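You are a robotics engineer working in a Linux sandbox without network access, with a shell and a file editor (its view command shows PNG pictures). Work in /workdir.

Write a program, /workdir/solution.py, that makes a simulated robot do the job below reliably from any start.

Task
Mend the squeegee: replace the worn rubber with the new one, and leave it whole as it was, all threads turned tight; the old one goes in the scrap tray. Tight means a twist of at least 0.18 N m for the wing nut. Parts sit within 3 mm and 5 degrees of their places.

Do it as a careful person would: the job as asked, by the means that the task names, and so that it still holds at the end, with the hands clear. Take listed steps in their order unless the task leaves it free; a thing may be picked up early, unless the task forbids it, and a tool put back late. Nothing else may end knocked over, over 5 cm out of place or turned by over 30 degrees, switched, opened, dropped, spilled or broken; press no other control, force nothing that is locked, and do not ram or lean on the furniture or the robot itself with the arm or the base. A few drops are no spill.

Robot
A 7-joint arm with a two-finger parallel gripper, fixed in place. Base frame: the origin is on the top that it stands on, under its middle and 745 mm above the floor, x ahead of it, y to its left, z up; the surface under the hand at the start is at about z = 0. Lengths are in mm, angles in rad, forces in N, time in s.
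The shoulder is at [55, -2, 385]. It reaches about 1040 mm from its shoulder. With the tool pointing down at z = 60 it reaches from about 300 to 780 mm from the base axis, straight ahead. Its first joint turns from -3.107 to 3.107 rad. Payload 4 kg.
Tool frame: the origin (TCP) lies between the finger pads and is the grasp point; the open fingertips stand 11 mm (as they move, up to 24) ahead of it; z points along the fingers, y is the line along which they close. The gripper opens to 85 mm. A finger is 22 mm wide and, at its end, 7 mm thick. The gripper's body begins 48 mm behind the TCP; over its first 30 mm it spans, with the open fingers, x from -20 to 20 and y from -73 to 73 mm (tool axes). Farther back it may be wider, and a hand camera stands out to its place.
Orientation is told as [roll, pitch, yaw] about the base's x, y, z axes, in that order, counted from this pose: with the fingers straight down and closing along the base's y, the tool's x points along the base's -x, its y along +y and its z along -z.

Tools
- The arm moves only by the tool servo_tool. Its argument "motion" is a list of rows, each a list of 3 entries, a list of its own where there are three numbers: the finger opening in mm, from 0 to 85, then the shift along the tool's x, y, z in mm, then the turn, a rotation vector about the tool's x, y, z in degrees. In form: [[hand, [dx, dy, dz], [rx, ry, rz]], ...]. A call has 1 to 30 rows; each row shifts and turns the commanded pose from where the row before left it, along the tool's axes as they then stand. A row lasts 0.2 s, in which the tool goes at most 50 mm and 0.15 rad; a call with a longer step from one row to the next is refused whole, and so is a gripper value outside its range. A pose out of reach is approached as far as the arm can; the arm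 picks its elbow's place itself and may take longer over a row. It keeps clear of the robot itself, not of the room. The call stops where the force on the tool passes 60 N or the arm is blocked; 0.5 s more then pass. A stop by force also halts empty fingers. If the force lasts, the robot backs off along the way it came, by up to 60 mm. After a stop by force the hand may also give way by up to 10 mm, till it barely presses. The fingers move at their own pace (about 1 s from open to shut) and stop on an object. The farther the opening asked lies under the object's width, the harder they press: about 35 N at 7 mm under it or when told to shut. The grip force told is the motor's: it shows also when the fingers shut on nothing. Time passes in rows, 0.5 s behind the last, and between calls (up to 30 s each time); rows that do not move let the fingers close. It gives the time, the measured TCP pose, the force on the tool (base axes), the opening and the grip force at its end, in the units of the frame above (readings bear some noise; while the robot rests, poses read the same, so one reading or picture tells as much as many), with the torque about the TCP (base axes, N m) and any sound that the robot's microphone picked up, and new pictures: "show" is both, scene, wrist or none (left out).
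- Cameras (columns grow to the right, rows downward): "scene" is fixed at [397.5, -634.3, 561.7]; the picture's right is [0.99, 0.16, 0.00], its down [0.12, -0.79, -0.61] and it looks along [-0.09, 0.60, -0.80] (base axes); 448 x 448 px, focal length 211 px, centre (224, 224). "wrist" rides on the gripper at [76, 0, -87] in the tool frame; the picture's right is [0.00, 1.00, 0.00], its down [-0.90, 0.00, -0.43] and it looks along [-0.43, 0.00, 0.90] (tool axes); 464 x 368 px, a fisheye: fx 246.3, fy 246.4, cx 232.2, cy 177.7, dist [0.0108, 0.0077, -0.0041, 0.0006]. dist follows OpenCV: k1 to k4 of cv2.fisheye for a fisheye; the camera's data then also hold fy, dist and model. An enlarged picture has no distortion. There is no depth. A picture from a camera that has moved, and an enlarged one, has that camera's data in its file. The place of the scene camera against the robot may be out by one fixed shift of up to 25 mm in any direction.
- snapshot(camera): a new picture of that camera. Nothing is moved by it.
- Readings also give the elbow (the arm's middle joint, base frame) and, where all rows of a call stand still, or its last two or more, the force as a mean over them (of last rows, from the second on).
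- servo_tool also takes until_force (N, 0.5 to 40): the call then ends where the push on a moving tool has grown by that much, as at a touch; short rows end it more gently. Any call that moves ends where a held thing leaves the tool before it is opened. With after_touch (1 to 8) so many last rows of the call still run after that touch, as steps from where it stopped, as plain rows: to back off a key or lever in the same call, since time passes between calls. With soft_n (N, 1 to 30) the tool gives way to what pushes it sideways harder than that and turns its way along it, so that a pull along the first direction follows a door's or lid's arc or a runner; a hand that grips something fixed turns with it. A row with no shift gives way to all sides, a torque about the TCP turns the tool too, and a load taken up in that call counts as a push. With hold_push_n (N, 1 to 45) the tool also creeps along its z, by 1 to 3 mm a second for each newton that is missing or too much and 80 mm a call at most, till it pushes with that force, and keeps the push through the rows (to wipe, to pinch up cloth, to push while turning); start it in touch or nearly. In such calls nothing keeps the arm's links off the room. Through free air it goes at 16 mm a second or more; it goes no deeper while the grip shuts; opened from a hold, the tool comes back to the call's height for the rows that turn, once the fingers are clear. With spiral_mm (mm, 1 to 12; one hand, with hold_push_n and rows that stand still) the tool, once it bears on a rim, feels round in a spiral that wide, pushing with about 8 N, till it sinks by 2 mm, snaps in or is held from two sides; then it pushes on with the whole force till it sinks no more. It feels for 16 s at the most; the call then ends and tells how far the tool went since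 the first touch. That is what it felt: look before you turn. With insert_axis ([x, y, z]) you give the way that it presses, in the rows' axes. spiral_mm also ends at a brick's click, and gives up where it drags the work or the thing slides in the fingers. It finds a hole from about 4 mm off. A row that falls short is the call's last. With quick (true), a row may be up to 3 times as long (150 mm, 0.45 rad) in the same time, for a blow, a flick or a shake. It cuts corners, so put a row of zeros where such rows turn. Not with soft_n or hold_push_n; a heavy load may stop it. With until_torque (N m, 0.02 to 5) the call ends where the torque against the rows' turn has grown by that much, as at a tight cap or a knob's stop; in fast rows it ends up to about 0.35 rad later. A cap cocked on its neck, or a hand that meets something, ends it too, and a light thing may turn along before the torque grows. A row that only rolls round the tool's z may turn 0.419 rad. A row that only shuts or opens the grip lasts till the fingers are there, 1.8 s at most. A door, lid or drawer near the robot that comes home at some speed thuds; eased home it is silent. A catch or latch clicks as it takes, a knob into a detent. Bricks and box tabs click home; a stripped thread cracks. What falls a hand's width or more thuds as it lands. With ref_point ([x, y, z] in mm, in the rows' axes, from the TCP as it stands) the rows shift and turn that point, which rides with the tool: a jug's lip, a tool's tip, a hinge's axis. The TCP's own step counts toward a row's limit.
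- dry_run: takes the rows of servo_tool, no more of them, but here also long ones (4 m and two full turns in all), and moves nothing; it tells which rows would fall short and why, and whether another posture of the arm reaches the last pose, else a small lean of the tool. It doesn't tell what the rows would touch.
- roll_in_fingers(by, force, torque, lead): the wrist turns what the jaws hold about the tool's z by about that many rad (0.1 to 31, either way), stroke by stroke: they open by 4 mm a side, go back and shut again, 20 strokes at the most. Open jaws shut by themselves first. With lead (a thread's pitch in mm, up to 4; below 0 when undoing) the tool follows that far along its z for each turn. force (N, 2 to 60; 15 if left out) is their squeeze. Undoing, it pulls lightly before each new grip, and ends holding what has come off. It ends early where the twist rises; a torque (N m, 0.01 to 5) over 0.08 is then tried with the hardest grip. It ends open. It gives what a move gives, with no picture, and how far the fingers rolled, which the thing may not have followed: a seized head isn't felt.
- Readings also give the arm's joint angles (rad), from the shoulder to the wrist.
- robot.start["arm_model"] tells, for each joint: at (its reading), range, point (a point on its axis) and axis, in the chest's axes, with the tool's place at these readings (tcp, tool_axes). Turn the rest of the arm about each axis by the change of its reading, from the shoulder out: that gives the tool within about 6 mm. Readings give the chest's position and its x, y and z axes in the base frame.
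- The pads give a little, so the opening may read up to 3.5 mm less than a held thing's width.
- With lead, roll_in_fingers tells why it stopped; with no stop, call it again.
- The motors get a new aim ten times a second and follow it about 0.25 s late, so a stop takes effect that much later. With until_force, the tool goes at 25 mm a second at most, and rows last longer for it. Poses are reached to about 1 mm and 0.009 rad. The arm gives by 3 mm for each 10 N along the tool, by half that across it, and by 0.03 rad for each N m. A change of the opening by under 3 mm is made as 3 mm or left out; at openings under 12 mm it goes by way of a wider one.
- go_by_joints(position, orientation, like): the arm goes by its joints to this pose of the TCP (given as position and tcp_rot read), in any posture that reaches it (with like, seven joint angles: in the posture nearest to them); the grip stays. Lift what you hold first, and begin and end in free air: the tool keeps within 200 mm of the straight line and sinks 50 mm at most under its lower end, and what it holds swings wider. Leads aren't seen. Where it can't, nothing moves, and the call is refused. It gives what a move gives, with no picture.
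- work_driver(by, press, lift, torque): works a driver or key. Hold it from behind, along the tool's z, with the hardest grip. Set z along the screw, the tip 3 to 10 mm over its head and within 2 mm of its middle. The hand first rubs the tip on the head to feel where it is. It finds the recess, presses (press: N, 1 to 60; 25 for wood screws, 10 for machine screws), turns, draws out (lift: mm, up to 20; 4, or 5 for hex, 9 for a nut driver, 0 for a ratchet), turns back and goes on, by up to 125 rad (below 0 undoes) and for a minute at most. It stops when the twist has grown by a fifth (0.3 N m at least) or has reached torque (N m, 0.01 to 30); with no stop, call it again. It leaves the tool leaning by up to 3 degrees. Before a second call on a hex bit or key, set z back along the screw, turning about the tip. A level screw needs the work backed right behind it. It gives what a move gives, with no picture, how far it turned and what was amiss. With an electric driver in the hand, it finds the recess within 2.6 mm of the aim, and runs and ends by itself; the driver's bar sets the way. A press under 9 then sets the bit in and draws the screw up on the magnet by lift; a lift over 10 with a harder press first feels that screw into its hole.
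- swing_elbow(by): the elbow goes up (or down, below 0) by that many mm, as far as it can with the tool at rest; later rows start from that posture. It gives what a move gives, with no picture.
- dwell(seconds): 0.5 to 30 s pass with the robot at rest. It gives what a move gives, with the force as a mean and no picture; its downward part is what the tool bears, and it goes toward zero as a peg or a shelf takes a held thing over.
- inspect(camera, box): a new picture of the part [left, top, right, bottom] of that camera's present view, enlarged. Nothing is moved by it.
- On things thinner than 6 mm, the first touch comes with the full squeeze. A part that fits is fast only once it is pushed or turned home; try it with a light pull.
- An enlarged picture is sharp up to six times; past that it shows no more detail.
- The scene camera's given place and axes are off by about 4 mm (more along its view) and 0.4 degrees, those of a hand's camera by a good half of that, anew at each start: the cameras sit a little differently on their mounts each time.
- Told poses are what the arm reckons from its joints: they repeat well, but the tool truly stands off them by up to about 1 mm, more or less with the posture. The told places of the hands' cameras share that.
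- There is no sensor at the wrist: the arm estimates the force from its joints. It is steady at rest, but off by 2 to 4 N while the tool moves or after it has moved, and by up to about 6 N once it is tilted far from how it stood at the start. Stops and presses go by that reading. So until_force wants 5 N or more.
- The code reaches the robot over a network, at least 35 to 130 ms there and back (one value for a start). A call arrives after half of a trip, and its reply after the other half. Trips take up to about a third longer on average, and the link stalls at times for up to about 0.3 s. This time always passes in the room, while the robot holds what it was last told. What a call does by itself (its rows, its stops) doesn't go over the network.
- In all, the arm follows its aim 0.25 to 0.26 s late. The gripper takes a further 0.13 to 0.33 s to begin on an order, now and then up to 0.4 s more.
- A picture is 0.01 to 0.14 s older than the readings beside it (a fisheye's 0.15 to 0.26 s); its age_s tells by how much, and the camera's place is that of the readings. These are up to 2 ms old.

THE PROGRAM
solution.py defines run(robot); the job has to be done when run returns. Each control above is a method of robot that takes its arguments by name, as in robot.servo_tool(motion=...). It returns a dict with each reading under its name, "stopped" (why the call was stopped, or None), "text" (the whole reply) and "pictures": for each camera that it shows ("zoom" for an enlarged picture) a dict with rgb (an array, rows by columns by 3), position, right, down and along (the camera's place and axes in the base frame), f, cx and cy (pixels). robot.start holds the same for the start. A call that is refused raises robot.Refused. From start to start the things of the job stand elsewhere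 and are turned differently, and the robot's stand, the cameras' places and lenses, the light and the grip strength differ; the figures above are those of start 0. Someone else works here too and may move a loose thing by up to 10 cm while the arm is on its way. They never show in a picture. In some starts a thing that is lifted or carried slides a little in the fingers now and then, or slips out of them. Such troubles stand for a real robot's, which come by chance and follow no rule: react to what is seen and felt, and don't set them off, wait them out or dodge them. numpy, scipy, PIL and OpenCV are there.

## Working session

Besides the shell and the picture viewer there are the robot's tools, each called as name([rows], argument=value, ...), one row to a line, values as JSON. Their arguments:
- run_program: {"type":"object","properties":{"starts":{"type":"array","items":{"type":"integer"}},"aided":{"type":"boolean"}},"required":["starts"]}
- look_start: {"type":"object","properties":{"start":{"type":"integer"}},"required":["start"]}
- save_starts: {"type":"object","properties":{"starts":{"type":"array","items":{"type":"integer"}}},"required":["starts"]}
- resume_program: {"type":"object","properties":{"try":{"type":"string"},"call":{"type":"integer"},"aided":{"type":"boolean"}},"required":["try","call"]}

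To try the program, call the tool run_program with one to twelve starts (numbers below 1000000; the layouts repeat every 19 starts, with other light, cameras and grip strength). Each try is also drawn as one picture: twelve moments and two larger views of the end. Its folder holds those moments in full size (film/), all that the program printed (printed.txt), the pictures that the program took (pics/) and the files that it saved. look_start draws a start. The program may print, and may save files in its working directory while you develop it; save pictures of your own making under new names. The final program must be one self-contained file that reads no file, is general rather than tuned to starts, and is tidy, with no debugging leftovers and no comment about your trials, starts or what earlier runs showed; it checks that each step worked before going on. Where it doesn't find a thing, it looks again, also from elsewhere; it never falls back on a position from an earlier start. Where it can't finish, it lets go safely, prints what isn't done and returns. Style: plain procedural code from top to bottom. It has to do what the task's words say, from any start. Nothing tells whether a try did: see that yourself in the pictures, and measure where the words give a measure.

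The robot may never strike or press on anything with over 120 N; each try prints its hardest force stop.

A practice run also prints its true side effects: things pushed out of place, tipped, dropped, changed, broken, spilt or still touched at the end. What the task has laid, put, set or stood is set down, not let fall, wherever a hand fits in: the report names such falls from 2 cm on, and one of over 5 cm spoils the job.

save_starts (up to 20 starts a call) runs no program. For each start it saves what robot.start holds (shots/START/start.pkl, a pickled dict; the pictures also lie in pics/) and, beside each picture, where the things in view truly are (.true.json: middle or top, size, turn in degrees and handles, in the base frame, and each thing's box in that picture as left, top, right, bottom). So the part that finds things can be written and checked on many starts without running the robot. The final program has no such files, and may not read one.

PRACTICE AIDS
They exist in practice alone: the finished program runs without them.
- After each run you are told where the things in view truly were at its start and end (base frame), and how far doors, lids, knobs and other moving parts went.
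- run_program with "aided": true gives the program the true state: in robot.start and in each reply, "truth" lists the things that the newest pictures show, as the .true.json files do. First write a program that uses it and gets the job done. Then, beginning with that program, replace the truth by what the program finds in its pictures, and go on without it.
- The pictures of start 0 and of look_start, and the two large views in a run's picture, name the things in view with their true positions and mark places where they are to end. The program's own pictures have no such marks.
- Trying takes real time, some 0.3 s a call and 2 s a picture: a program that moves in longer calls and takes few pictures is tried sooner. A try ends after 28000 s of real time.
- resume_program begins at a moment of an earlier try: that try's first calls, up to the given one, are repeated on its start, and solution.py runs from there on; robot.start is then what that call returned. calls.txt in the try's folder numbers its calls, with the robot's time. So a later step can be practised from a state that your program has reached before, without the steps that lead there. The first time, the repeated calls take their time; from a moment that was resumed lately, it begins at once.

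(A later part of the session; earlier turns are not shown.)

View /workdir/tmp/a.png

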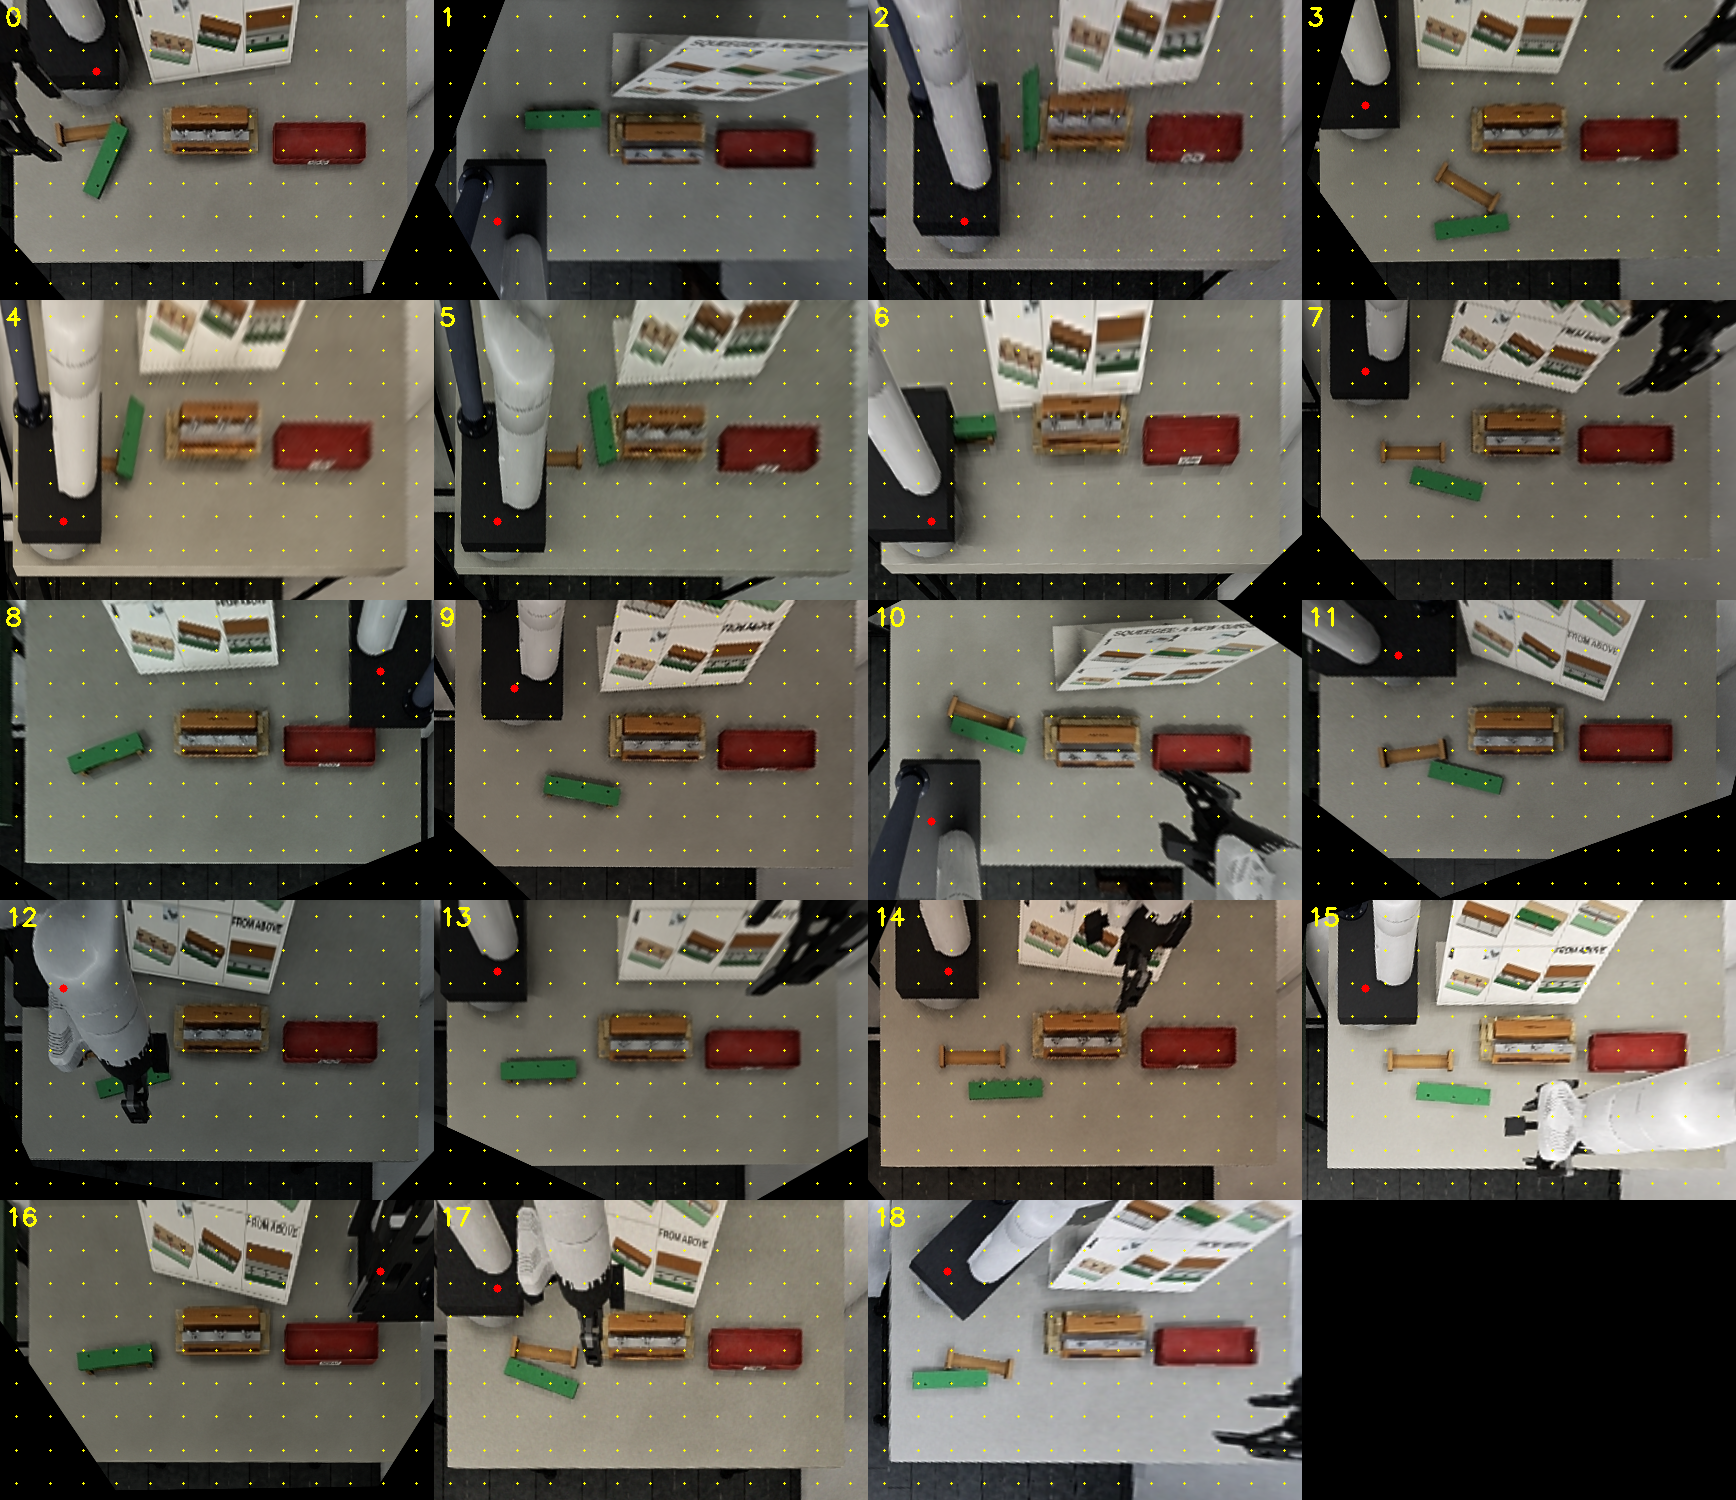

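```bash
cd /workdir; cat > motion.py <<'EOF'
import math

import cv2
import numpy as np
from scipy.optimize import least_squares
from scipy.spatial.transform import Rotation

UP = np.array([0.0, 0.0, 1.0])
FINGERS_DOWN = np.diag([-1.0, 1.0, -1.0])
STILL = [0.0, 0.0, 0.0]
arm = {}

def wrap(a):
    return (a + math.pi) % (2 * math.pi) - math.pi

def rot(v):
    return Rotation.from_rotvec(v).as_matrix()

def rotvec(R):
    return Rotation.from_matrix(R).as_rotvec()

def pose(p, R):
    T = np.eye(4)
    T[:3, :3], T[:3, 3] = R, p
    return T

def shift(x, y, z):
    return pose([x, y, z], np.eye(3))

def turn(x, y, z):
    return pose(STILL, rot([x, y, z]))

def apply(T, points):
    return np.asarray(points, float) @ T[:3, :3].T + T[:3, 3]

def upright(p, yaw):
    return pose(p, rot(yaw * UP) @ FINGERS_DOWN)

def raised(T, dz):
    return shift(0, 0, dz) @ T

def tool_pose(reply):
    return pose(reply["position"], Rotation.from_euler("xyz", reply["tcp_rot"]).as_matrix() @ FINGERS_DOWN)

def tip_length(opening):
    return float(np.interp(opening, [0, 14, 24, 35, 50, 60, 72, 85], [24.0, 24.2, 24.0, 23.0, 20.9, 18.9, 15.5, 10.8]))

def lean_and_yaw(T):
    axis = np.cross(-UP, T[:3, 2])
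    lean = axis / max(np.linalg.norm(axis), 1e-9) * math.acos(np.clip(-T[2, 2], -1, 1))
    flat = rot(-lean) @ T[:3, :3] @ FINGERS_DOWN
    return lean, math.atan2(flat[1, 0], flat[0, 0])

def wrist_centre(T):
    return T[:3, 3] - arm["hand_length"] * T[:3, 2] - arm["shoulder"]

def bearing(T):
    w = wrist_centre(T)
    return math.atan2(w[1], w[0])

def wrist_roll(T):
    return wrap(lean_and_yaw(T)[1] - bearing(T) - math.pi)

def begin(robot):
    s = robot.start
    m = s["arm_model"]
    arm["shoulder"] = np.array([m["point"][0][0], m["point"][0][1], m["point"][1][2]]) + s["chest position"]
    arm["hand_length"] = float(np.linalg.norm(np.subtract(m["point"][5], m["tcp"])))
    arm["aim"], arm["hand"], arm["reply"] = tool_pose(s), min(s["grip_width"], 85.0), s

def present_roll():
    joint = arm["reply"]["joint angles"][6]
    return joint + wrap(wrist_roll(arm["aim"]) - joint)

def send(robot, poses, hands, **options):
    """Runs rows through the given poses."""
    for i in range(0, len(poses), 30):
        rows, last = [], arm["aim"]
        for T, hand in zip(poses[i:i + 30], hands[i:i + 30]):
            step = np.linalg.inv(last) @ T
            rows.append([float(hand), np.round(step[:3, 3], 4).tolist(), np.round(np.degrees(rotvec(step[:3, :3])), 4).tolist()])
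            last = T
        reply = robot.servo_tool(motion=rows, show="none", **options)
        now = tool_pose(reply)
        arm["reply"], arm["hand"] = reply, rows[-1][0]
        off = np.linalg.inv(last) @ now
        if reply["stopped"] or "hold_push_n" in options or "out of reach" in reply["text"]:
            arm["aim"] = now
            return reply
        arm["aim"] = last
    return reply

def line(A, B, step=40.0):
    v = rotvec(A[:3, :3].T @ B[:3, :3])
    n = max(1, math.ceil(max(np.linalg.norm(B[:3, 3] - A[:3, 3]) / step, np.linalg.norm(v) / 0.14)))
    return [pose(A[:3, 3] + (B[:3, 3] - A[:3, 3]) * k / n, A[:3, :3] @ rot(v * k / n)) for k in range(1, n + 1)]

def move(robot, T, hand=None, step=40.0, **options):
    poses = line(arm["aim"], T, step)
    return send(robot, poses, [arm["hand"] if hand is None else hand] * len(poses), **options)

def grip(robot, hand):
    return send(robot, [arm["aim"]], [hand])

def route(A, B, roll_a, step=40.0):
    (lean_a, yaw_a), (lean_b, yaw_b) = lean_and_yaw(A), lean_and_yaw(B)
    roll_b = wrist_roll(B)
    if abs(roll_b) > 2.95 and abs(roll_b - roll_a) > math.pi:
        roll_b -= math.copysign(2 * math.pi, roll_b)
    spin = bearing(B) - bearing(A) + roll_b - roll_a
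    a, b = A[:3, 3], B[:3, 3]
    if np.linalg.norm(a - b) < 1e-6 and np.linalg.norm(lean_a) + np.linalg.norm(lean_b) < 1e-6:
        n = max(1, math.ceil(abs(spin) / 0.4))
    else:
        n = max(1, math.ceil(max(1.15 * np.linalg.norm(b - a) / step, math.hypot(spin, np.linalg.norm(lean_b - lean_a)) / 0.14)))
    centre = arm["shoulder"][:2]
    nearest = min(300.0, np.linalg.norm(a[:2] - centre), np.linalg.norm(b[:2] - centre))
    poses = []
    for k in range(1, n + 1):
        p = a + (b - a) * k / n
        out = p[:2] - centre
        p[:2] = centre + out * max(1.0, nearest / max(np.linalg.norm(out), 1.0))
        poses.append(pose(p, rot(lean_a + (lean_b - lean_a) * k / n) @ rot((yaw_a + spin * k / n) * UP) @ FINGERS_DOWN))
    return poses

def travel(robot, T, hand=None, height=None, step=40.0):
    A = arm["aim"]
    z = max(A[2, 3], T[2, 3]) if height is None else max(height, A[2, 3])
    high_a, high_b = raised(A, z - A[2, 3]), raised(T, max(z - T[2, 3], 0))
    poses = line(A, high_a, step) if z - A[2, 3] > 0.01 else []
    poses += route(high_a, high_b, present_roll(), step)
    if high_b[2, 3] - T[2, 3] > 0.01:
        poses += line(high_b, T, step)
    return send(robot, poses + [T], [arm["hand"] if hand is None else hand] * (len(poses) + 1))

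def easy_yaw(p, yaw, prefer=0.0):
    return min((upright(p, yaw + k * math.pi) for k in (0, 1)), key=lambda T: abs(wrap(wrist_roll(T) - prefer)))
EOF
cat > devlog.py <<'EOF'

import pickle as _pickle, os as _os
class _Logged:
    def __init__(self, robot):
        self._r = robot; self.start = robot.start; self.Refused = robot.Refused; self.log = [('start', {}, robot.start)]
    def __getattr__(self, name):
        f = getattr(self._r, name)
        def call(**kw):
            r = f(**kw)
            self.log.append((name, kw, r))
            return r
        return call
_LOG = []
def note(*a):
    r = arm.get('reply', {})
    _LOG.append('%d %.1f ' % (len(_ROBOT[0].log) - 1, r.get('clock', 0)) + ' '.join(str(np.round(x, 2).tolist()) if isinstance(x, (np.ndarray, float)) else str(x) for x in a))
def state(tag):
    r = arm['reply']
    note(tag, 'p', r['position'], 'rot', r['tcp_rot'], 'F', r['contact_force'], 'T', r['wrist_torque'], 'w', r['grip_width'], 'g', r['grasp_force'], 'j7', r['joint angles'][6], (r['stopped'] or '')[:70], [l for l in r['text'].split('\n') if 'sound' in l or 'heard' in l or 'reach' in l])
_ROBOT = []
_run = run
def run(robot):
    lr = _Logged(robot); _ROBOT[:] = [lr]
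    try:
        _run(lr)
    finally:
        with open('log.pkl', 'wb') as f: _pickle.dump(lr.log, f)
        with open('notes.txt', 'w') as f: f.write('\n'.join(_LOG) + '\n')
EOF
cat > aided.py <<'EOF'

def truth(r, name):
    return [x for x in r['truth'] if x['name'] == name]

def look(robot, tag, box=None):
    r = robot.snapshot(camera='wrist')
    if box: robot.inspect(camera='wrist', box=box)
    note('look', tag, [(x['name'], x.get('centre'), x['yaw'], x.get('tilt')) for x in r['truth'] if x['name'] in ('new rubber', 'worn rubber', 'clamp bar', 'wing nut', 'scrap tray')])
    return r

def spin(robot, angle, dz, **kw):
    n = max(1, math.ceil(abs(angle) / kw.pop('pace', 0.4)))
    A = arm['aim']
    return [raised(A, dz * k / n) @ turn(0, 0, -angle * k / n) for k in range(1, n + 1)]

def stroke(robot, back, angle, **kw):
    A = arm['aim']
    poses = [A, raised(A, 10)]
    n = math.ceil(abs(back) / 0.4)
    poses += [raised(A, 10) @ turn(0, 0, -back * k / n) for k in range(1, n + 1)]
    B = A @ turn(0, 0, -back)
    poses += [poses[-1], B, B]
    hands = [16] * (len(poses) - 1) + [0]
    if angle:
        n = math.ceil(abs(angle) / 0.4)
        poses += [raised(B, angle / 2 / math.pi * k / n) @ turn(0, 0, -angle * k / n) for k in range(1, n + 1)]
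        hands += [0] * n
    return send(robot, poses, hands, **kw)

def run(robot):
    begin(robot)
    note('readable', _os.path.exists('/workdir/motion.py'), _os.getcwd())
    s = robot.start
    bar, = truth(s, 'clamp bar')
    psi = math.radians(bar['yaw'])
    F = pose([bar['centre'][0], bar['centre'][1], 0], rot(psi * UP))
    at = lambda x, y, z: apply(F, [x, y, z])
    travel(robot, easy_yaw(at(0, 0, 320), psi + math.pi / 2), 85)
    look(robot, 'overview')
    for k in range(4):
        roll0 = present_roll()
        T = easy_yaw(at(0, 0, 130), psi + math.pi / 2) if k == 0 else T @ turn(0, 0, math.pi / 2 * d)
        if k == 0: d = 1 if roll0 > 0 else -1
        if abs(wrist_roll(T)) > 2.9: continue
        travel(robot, T)
        look(robot, 'calib', [82, 30, 382, 330])
    parks = []
    for i, x in enumerate((-75, 0, 75)):
        T = easy_yaw(at(x, 0, 81), psi)
        travel(robot, raised(T, 25), 20)
        look(robot, 'nut', [172, 170, 292, 290])
        move(robot, T); grip(robot, 0); state('nut grip')
        first = math.pi / 2 - present_roll()
        poses = spin(robot, first, first / 2 / math.pi)
        send(robot, poses, [0] * len(poses)); state('first')
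        done = first
        if i == 2:
            T0 = arm['aim']
            move(robot, raised(T0, 4), step=2); state('hard pull'); look(robot, 'pull')
            move(robot, T0)
        while True:
            stroke(robot, -math.pi, math.pi); done += math.pi
            if done > 4.6 * 2 * math.pi:
                T0 = arm['aim']
                move(robot, raised(T0, 2.5)); state('pull %.2f' % (done / 2 / math.pi))
                if done > 6.2 * 2 * math.pi: break
                move(robot, T0); state('back')
        move(robot, raised(arm['aim'], 14), step=10); state('lifted')
        look(robot, 'nut held', [172, 200, 292, 320])
        P = easy_yaw(at(50 * i, -90, 36), psi)
        travel(robot, raised(P, 8), step=25); state('carried')
        move(robot, raised(P, -4), step=2, until_force=6); state('set down')
        grip(robot, 20)
        move(robot, raised(P, 40)); look(robot, 'nut parked', [172, 150, 292, 270])
        move(robot, raised(P, 70))
        parks.append(P)
    T = easy_yaw(at(0, 0, 35 + 24), psi)
    travel(robot, raised(T, 70), 85); look(robot, 'bar hover', [82, 10, 382, 310])
    move(robot, raised(T, 25), 36); move(robot, T, step=15); state('bar down'); grip(robot, 0); state('bar grip')
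    move(robot, raised(T, 45), step=10); state('bar lifted'); look(robot, 'bar held', [82, 10, 382, 310])
    B = easy_yaw(at(70, -160, 26), psi)
    travel(robot, raised(B, 8), step=25); state('carried')
    move(robot, raised(B, -4), step=2, until_force=6); state('set down'); grip(robot, 36)
    move(robot, raised(B, 70)); look(robot, 'bar parked', [82, 10, 382, 310])
    T = easy_yaw(at(0, -11, 25.5 + 21.2), psi)
    travel(robot, raised(T, 80), 85); r = look(robot, 'old hover', [82, 10, 382, 310])
    D = raised(shift(*(at(305, 0, 0) - at(0, -11, 0))) @ T, -20)
    lean = 0
    sx = 1 if T[:3, 0] @ wrist_centre(D) < 0 else -1
    while np.linalg.norm(wrist_centre(D @ turn(0, -sx * lean, 0))) > 715: lean += 0.02
    L = shift(0, 0, 21.2 - 11 * math.sin(lean)) @ turn(0, -sx * lean, 0) @ shift(0, 0, -21.2)
    T, D = T @ L, D @ L
    note('lean', float(lean))
    move(robot, raised(T, 35), 60); move(robot, T, step=15); state('old down'); grip(robot, 0); state('old grip')
    move(robot, raised(T, 40), step=10); state('old lifted'); look(robot, 'old held', [82, 10, 382, 310])
    travel(robot, raised(D, 30), step=25); state('carried'); look(robot, 'old over tray', [82, 10, 382, 310])
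    move(robot, raised(D, 8), step=15)
    move(robot, raised(D, -4), step=2, until_force=6); state('set down'); grip(robot, 62)
    move(robot, raised(D, 70)); look(robot, 'old in tray', [82, 10, 382, 310])
    travel(robot, easy_yaw(at(0, 0, 130), psi + math.pi / 2), 85); look(robot, 'studs', [82, 30, 382, 330])
    travel(robot, easy_yaw(at(0, 0, 110), psi), 85); r = look(robot, 'studs', [82, 30, 382, 330])
    r = robot.snapshot(camera='scene')
    new, = truth(r, 'new rubber')
    for k in range(2):
        N = pose(new['centre'], rot(math.radians(new['yaw']) * UP))
        goal = F @ shift(0, -11, 28.5)
        best = None
        for side in (0, 1):
            for lean in np.arange(-0.5, 0.51, 0.02):
                G = shift(0, 0, -3 + 11 * abs(math.sin(lean))) @ turn(0, lean, 0) @ shift(0, 0, 21.2) @ upright(STILL, side * math.pi)
                cost = abs(lean) + sum(max(0, np.linalg.norm(wrist_centre(X @ G)) - 715) + 0.1 * wrist_roll(X @ G) ** 4 for X in (N, goal))
                if best is None or cost < best[0]: best = cost, G, lean
        G = best[1]
        note('grasp', float(best[2]), float(wrist_roll(N @ G)), float(wrist_roll(goal @ G)))
        travel(robot, N @ G @ shift(0, 0, -90), 85, height=140); r = look(robot, 'new hover', [82, 10, 382, 310])
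        new, = truth(r, 'new rubber')
    move(robot, N @ G @ shift(0, 0, -20), 64); move(robot, N @ G, step=10); state('new down'); grip(robot, 0); state('new grip')
    move(robot, raised(N @ G, 70), step=15); state('new lifted'); look(robot, 'new held', [82, 10, 382, 310])
    travel(robot, raised(goal @ G, 36), step=25); state('carried'); r = look(robot, 'new over', [82, 10, 382, 310])
    new, = truth(r, 'new rubber')
    bar = truth(r, 'squeegee handle')[0]
    goal = shift(bar['centre'][0], bar['centre'][1], 0) @ turn(0, 0, psi) @ shift(0, -46.5, 28.5)
    G = np.linalg.inv(pose(new['centre'], rot(math.radians(new['yaw']) * UP))) @ arm['aim']
    move(robot, raised(goal @ G, 36))
    move(robot, raised(goal @ G, -4), step=2, until_force=10); state('new inserted'); look(robot, 'new on', [82, 10, 382, 310])
    grip(robot, 60); move(robot, raised(goal @ G, 80)); look(robot, 'new done', [82, 10, 382, 310])
    travel(robot, raised(B, 90), 85); r = look(robot, 'bar hover', [82, 10, 382, 310])
    b, = truth(r, 'clamp bar')
    B = easy_yaw([b['centre'][0], b['centre'][1], 26], math.radians(b['yaw']))
    move(robot, raised(B, 20), 36); move(robot, B, step=10); grip(robot, 0); state('bar grip')
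    move(robot, raised(B, 70), step=15); look(robot, 'bar held', [82, 10, 382, 310])
    T = easy_yaw(at(0, 0, 59), psi)
    travel(robot, raised(T, 27), step=25); r = look(robot, 'bar over', [82, 10, 382, 310])
    move(robot, raised(T, -4), step=2, until_force=10); state('bar inserted')
    grip(robot, 36); move(robot, raised(T, 70)); look(robot, 'bar done', [82, 10, 382, 310])
    for i, x in enumerate((-75, 0, 75)):
        travel(robot, raised(parks[i], 40), 30, height=105); r = look(robot, 'nut hover', [172, 150, 292, 270])
        n = min(truth(r, 'wing nut'), key=lambda n: np.linalg.norm(np.array(n['centre'][:2]) - parks[i][:2, 3]))
        P = easy_yaw([n['centre'][0], n['centre'][1], 36], math.radians(n['yaw']))
        move(robot, raised(P, 12), 16); move(robot, P, step=8); grip(robot, 0); state('nut grip')
        move(robot, raised(P, 66), step=15); look(robot, 'nut held', [172, 200, 292, 320])
        T = upright(at(x, 0, 87), 0)
        T = upright(at(x, 0, 87), bearing(T) + 1.5 * math.pi)
        travel(robot, raised(T, 8), step=25); look(robot, 'nut over', [172, 200, 292, 320])
        move(robot, raised(T, -4), step=1, until_force=6); state('nut on'); look(robot, 'nut on', [172, 200, 292, 320])
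        move(robot, raised(arm['aim'], -1)); state('push')
        poses = spin(robot, -math.pi, -0.5)
        send(robot, poses, [0] * len(poses)); state('first')
        for k in range(16):
            if k < 8:
                stroke(robot, math.pi, -math.pi); state('stroke')
                if k == 2: look(robot, 'threaded?', [172, 200, 292, 320])
                continue
            stroke(robot, math.pi, 0); state('regrip')
            poses = spin(robot, -math.pi, -0.5, pace=0.15)
            r = send(robot, poses, [0] * len(poses), until_torque=0.3); state('tighten')
            if r['stopped']: break
        if i == 2:
            for k in range(15):
                send(robot, [arm['aim'] @ turn(0, 0, 0.04)], [0]); state('more')
        grip(robot, 20); state('opened')
        move(robot, raised(arm['aim'], 30)); look(robot, 'nut done', [172, 170, 292, 290])
    travel(robot, easy_yaw(at(0, 0, 200), psi + math.pi / 2), 85); look(robot, 'end', [82, 30, 382, 330])
EOF
cat motion.py aided.py devlog.py > solution.py; python3 -c "import solution"
```

```text
(no output)
```

run_program(starts=[0,1,3,8,9,11,13,14], aided=true)

```text
start 0: the program ran to its end; ended at 780 s after 342 calls; force stops 0; side effects: none; picture: runs/006_start0/film.png
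truly, at the start (base frame, mm): new rubber middle [48.0, -285.0, 14.0], turned -118.0 degrees; clamp bar middle [360.0, -235.0, 39.0], turned 0.0 degrees; wing nut middle [285.0, -235.0, 54.0], turned 0.0 degrees; wing nut middle [360.0, -235.0, 54.0], turned 0.0 degrees; wing nut middle [435.0, -235.0, 54.0], turned 0.0 degrees; worn rubber middle [360.0, -246.0, 29.0], turned 0.0 degrees; scrap top [680.0, -235.0, 4.0], turned 0.0 degrees; wooden rest middle [-1.0, -192.0, 8.0], turned 7.0 degrees; squeegee handle middle [360.0, -200.0, 34.0], turned 0.0 degrees
truly, at the end (base frame, mm): new rubber middle [359.0, -246.0, 29.0], turned 0.0 degrees; clamp bar middle [429.0, -398.0, 6.0], turned 2.0 degrees; wing nut middle [285.0, -235.0, 54.0], turned -96.0 degrees; wing nut middle [360.0, -235.0, 56.0], turned 78.0 degrees; wing nut middle [435.0, -236.0, 54.0], turned -88.0 degrees; worn rubber middle [665.0, -235.0, 9.0], turned 0.0 degrees; scrap top [680.0, -235.0, 4.0], turned 0.0 degrees; squeegee handle middle [360.0, -200.0, 34.0], turned 0.0 degrees; leaflet middle [380.0, 82.0, 133.0], turned 8.0 degrees; scrap tray middle [680.0, -235.0, 13.0], turned 0.0 degrees; wooden rest middle [-1.0, -192.0, 8.0], turned 7.0 degrees

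start 1: the program ran to its end; ended at 776 s after 325 calls; force stops 0; side effects: none; picture: runs/006_start1/film.png
truly, at the start (base frame, mm): new rubber middle [179.0, 306.0, 21.0], turned 1.0 degrees; clamp bar middle [460.0, 215.0, 39.0], turned 0.0 degrees; wing nut middle [385.0, 215.0, 54.0], turned 0.0 degrees; wing nut middle [460.0, 215.0, 54.0], turned 0.0 degrees; wing nut middle [535.0, 215.0, 54.0], turned 0.0 degrees; worn rubber middle [460.0, 204.0, 29.0], turned 0.0 degrees; scrap top [780.0, 215.0, 4.0], turned 0.0 degrees; squeegee handle middle [460.0, 250.0, 34.0], turned 0.0 degrees; scrap tray middle [780.0, 215.0, 13.0], turned 0.0 degrees
truly, at the end (base frame, mm): new rubber middle [460.0, 203.0, 28.0], turned 0.0 degrees; clamp bar middle [460.0, 215.0, 39.0], turned 0.0 degrees; wing nut middle [385.0, 215.0, 56.0], turned -8.0 degrees; wing nut middle [460.0, 215.0, 55.0], turned -110.0 degrees; wing nut middle [535.0, 214.0, 54.0], turned 108.0 degrees; worn rubber middle [766.0, 213.0, 9.0], turned 0.0 degrees; scrap top [781.0, 219.0, 4.0], turned 0.0 degrees; squeegee handle middle [460.0, 250.0, 34.0], turned 0.0 degrees; leaflet middle [543.0, 459.0, 133.0], turned -2.0 degrees; wooden rest middle [179.0, 305.0, 8.0], turned 1.0 degrees; scrap tray middle [781.0, 219.0, 13.0], turned 0.0 degrees

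start 3: the program ran to its end; ended at 844 s after 353 calls; force stops 0; side effects: none; picture: runs/006_start3/film.png
truly, at the start (base frame, mm): new rubber middle [318.0, -381.0, 5.0], turned -173.0 degrees; clamp bar middle [460.0, -135.0, 39.0], turned 0.0 degrees; wing nut middle [385.0, -135.0, 54.0], turned 0.0 degrees; wing nut middle [460.0, -135.0, 54.0], turned 0.0 degrees; wing nut middle [535.0, -135.0, 54.0], turned 0.0 degrees; worn rubber middle [460.0, -146.0, 29.0], turned 0.0 degrees; scrap top [780.0, -135.0, 4.0], turned 0.0 degrees; squeegee handle middle [460.0, -100.0, 34.0], turned 0.0 degrees; wooden rest middle [306.0, -265.0, 8.0], turned -31.0 degrees; scrap tray middle [780.0, -135.0, 13.0], turned 0.0 degrees
truly, at the end (base frame, mm): new rubber middle [491.0, -173.0, 39.0], turned 52.0 degrees; clamp bar middle [459.0, -136.0, 55.0], turned -1.0 degrees; wing nut middle [472.0, -240.0, 9.0], turned -123.0 degrees; wing nut middle [415.0, -116.0, 29.0], turned 109.0 degrees; wing nut middle [575.0, -171.0, 5.0], turned 177.0 degrees; worn rubber middle [765.0, -135.0, 9.0], turned 0.0 degrees; scrap top [780.0, -135.0, 4.0], turned 0.0 degrees; squeegee handle middle [460.0, -99.0, 34.0], turned 0.0 degrees; wooden rest middle [306.0, -265.0, 8.0], turned -31.0 degrees; leaflet middle [379.0, 186.0, 133.0], turned -3.0 degrees; scrap tray middle [780.0, -135.0, 13.0], turned 0.0 degrees

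start 8: the program ran to its end; ended at 930 s after 358 calls; force stops 0; side effects: none; picture: runs/006_start8/film.png
truly, at the start (base frame, mm): new rubber middle [828.0, 259.0, 21.0], turned -160.0 degrees; clamp bar middle [490.0, 235.0, 39.0], turned 180.0 degrees; wing nut middle [565.0, 235.0, 54.0], turned 180.0 degrees; wing nut middle [490.0, 235.0, 54.0], turned 180.0 degrees; wing nut middle [415.0, 235.0, 54.0], turned 180.0 degrees; worn rubber middle [490.0, 246.0, 29.0], turned 180.0 degrees; scrap top [170.0, 235.0, 4.0], turned 180.0 degrees; leaflet middle [538.0, -99.0, 133.0], turned -176.0 degrees; squeegee handle middle [490.0, 199.0, 34.0], turned 180.0 degrees
truly, at the end (base frame, mm): new rubber middle [490.0, 245.0, 38.0], turned 180.0 degrees; clamp bar middle [491.0, 235.0, 48.0], turned 180.0 degrees; wing nut middle [581.0, 208.0, 29.0], turned -178.0 degrees; wing nut middle [439.0, 324.0, 9.0], turned 179.0 degrees; wing nut middle [412.0, 236.0, 63.0], turned 46.0 degrees; worn rubber middle [490.0, 245.0, 29.0], turned 180.0 degrees; scrap top [170.0, 242.0, 4.0], turned 180.0 degrees; squeegee handle middle [490.0, 199.0, 34.0], turned 180.0 degrees; leaflet middle [538.0, -99.0, 133.0], turned -176.0 degrees; scrap tray middle [170.0, 242.0, 13.0], turned 180.0 degrees; wooden rest middle [828.0, 259.0, 8.0], turned -160.0 degrees

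start 9: the program ran to its end; ended at 796 s after 345 calls; force stops 0; side effects: none; picture: runs/006_start9/film.png
truly, at the start (base frame, mm): new rubber middle [187.0, -309.0, 21.0], turned -10.0 degrees; clamp bar middle [410.0, -185.0, 39.0], turned 0.0 degrees; wing nut middle [335.0, -185.0, 54.0], turned 0.0 degrees; wing nut middle [410.0, -185.0, 54.0], turned 0.0 degrees; wing nut middle [485.0, -185.0, 54.0], turned 0.0 degrees; worn rubber middle [410.0, -196.0, 29.0], turned 0.0 degrees; scrap top [730.0, -185.0, 4.0], turned 0.0 degrees; leaflet middle [447.0, 101.0, 133.0], turned 4.0 degrees; squeegee handle middle [410.0, -150.0, 34.0], turned 0.0 degrees
truly, at the end (base frame, mm): new rubber middle [409.0, -195.0, 29.0], turned 0.0 degrees; clamp bar middle [409.0, -184.0, 39.0], turned 0.0 degrees; wing nut middle [334.0, -184.0, 56.0], turned 38.0 degrees; wing nut middle [370.0, -259.0, 9.0], turned -165.0 degrees; wing nut middle [409.0, -184.0, 56.0], turned 36.0 degrees; worn rubber middle [714.0, -187.0, 9.0], turned 0.0 degrees; scrap top [730.0, -185.0, 4.0], turned 0.0 degrees; squeegee handle middle [409.0, -149.0, 34.0], turned 0.0 degrees; leaflet middle [447.0, 101.0, 133.0], turned 4.0 degrees; wooden rest middle [187.0, -309.0, 8.0], turned -10.0 degrees; scrap tray middle [730.0, -185.0, 13.0], turned 0.0 degrees

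start 11: the program ran to its end; ended at 869 s after 350 calls; force stops 0; side effects: none; picture: runs/006_start11/film.png
truly, at the start (base frame, mm): new rubber middle [386.0, 207.0, 5.0], turned 76.0 degrees; clamp bar middle [285.0, 360.0, 39.0], turned 90.0 degrees; wing nut middle [285.0, 285.0, 54.0], turned 90.0 degrees; wing nut middle [285.0, 360.0, 54.0], turned 90.0 degrees; wing nut middle [285.0, 435.0, 54.0], turned 90.0 degrees; worn rubber middle [296.0, 360.0, 29.0], turned 90.0 degrees; scrap top [285.0, 680.0, 4.0], turned 90.0 degrees; leaflet middle [-7.0, 455.0, 133.0], turned 70.0 degrees; squeegee handle middle [249.0, 360.0, 34.0], turned 90.0 degrees; scrap tray middle [285.0, 680.0, 13.0], turned 90.0 degrees
truly, at the end (base frame, mm): new rubber middle [296.0, 359.0, 28.0], turned 90.0 degrees; clamp bar middle [285.0, 359.0, 39.0], turned 89.0 degrees; wing nut middle [284.0, 285.0, 54.0], turned -29.0 degrees; wing nut middle [285.0, 360.0, 56.0], turned 35.0 degrees; wing nut middle [285.0, 435.0, 54.0], turned -37.0 degrees; worn rubber middle [285.0, 665.0, 9.0], turned 90.0 degrees; scrap top [285.0, 681.0, 4.0], turned 90.0 degrees; squeegee handle middle [249.0, 360.0, 34.0], turned 90.0 degrees; leaflet middle [-7.0, 455.0, 133.0], turned 70.0 degrees; wooden rest middle [314.0, 52.0, 8.0], turned 98.0 degrees; scrap tray middle [285.0, 681.0, 13.0], turned 90.0 degrees

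start 13: the program ran to its end; ended at 799 s after 336 calls; force stops 0; side effects: none; picture: runs/006_start13/film.png
truly, at the start (base frame, mm): new rubber middle [142.0, -297.0, 21.0], turned 2.0 degrees; clamp bar middle [460.0, -235.0, 39.0], turned 0.0 degrees; wing nut middle [385.0, -235.0, 54.0], turned 0.0 degrees; wing nut middle [460.0, -235.0, 54.0], turned 0.0 degrees; wing nut middle [535.0, -235.0, 54.0], turned 0.0 degrees; worn rubber middle [460.0, -246.0, 29.0], turned 0.0 degrees; scrap top [780.0, -235.0, 4.0], turned 0.0 degrees; squeegee handle middle [460.0, -200.0, 34.0], turned 0.0 degrees; leaflet middle [593.0, 81.0, 133.0], turned 0.0 degrees; scrap tray middle [780.0, -235.0, 13.0], turned 0.0 degrees
truly, at the end (base frame, mm): new rubber middle [460.0, -246.0, 28.0], turned 0.0 degrees; clamp bar middle [460.0, -235.0, 39.0], turned 0.0 degrees; wing nut middle [385.0, -235.0, 54.0], turned -99.0 degrees; wing nut middle [460.0, -235.0, 54.0], turned -101.0 degrees; wing nut middle [535.0, -235.0, 56.0], turned 86.0 degrees; worn rubber middle [766.0, -234.0, 9.0], turned 0.0 degrees; scrap top [780.0, -235.0, 4.0], turned 0.0 degrees; squeegee handle middle [460.0, -199.0, 34.0], turned 0.0 degrees; leaflet middle [593.0, 81.0, 133.0], turned 0.0 degrees; scrap tray middle [780.0, -235.0, 13.0], turned 0.0 degrees; wooden rest middle [142.0, -297.0, 8.0], turned 2.0 degrees

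start 14: the program ran to its end; ended at 812 s after 346 calls; force stops 0; side effects: none; picture: runs/006_start14/film.png
truly, at the start (base frame, mm): new rubber middle [188.0, -353.0, 5.0], turned 2.0 degrees; clamp bar middle [410.0, -235.0, 39.0], turned 0.0 degrees; wing nut middle [335.0, -235.0, 54.0], turned 0.0 degrees; wing nut middle [410.0, -235.0, 54.0], turned 0.0 degrees; wing nut middle [485.0, -235.0, 54.0], turned 0.0 degrees; worn rubber middle [410.0, -246.0, 29.0], turned 0.0 degrees; scrap top [730.0, -235.0, 4.0], turned 0.0 degrees; squeegee handle middle [410.0, -200.0, 34.0], turned 0.0 degrees; leaflet middle [448.0, 94.0, 133.0], turned -7.0 degrees; scrap tray middle [730.0, -235.0, 13.0], turned 0.0 degrees; wooden rest middle [90.0, -256.0, 8.0], turned 0.0 degrees
truly, at the end (base frame, mm): new rubber middle [410.0, -246.0, 28.0], turned 0.0 degrees; clamp bar middle [410.0, -235.0, 39.0], turned 0.0 degrees; wing nut middle [335.0, -234.0, 55.0], turned 134.0 degrees; wing nut middle [410.0, -235.0, 54.0], turned -107.0 degrees; wing nut middle [485.0, -235.0, 55.0], turned -102.0 degrees; worn rubber middle [715.0, -236.0, 9.0], turned 0.0 degrees; scrap top [730.0, -235.0, 4.0], turned 0.0 degrees; squeegee handle middle [410.0, -199.0, 34.0], turned 0.0 degrees; leaflet middle [448.0, 94.0, 133.0], turned -7.0 degrees; wooden rest middle [90.0, -256.0, 8.0], turned 0.0 degrees; scrap tray middle [730.0, -235.0, 13.0], turned 0.0 degrees
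```

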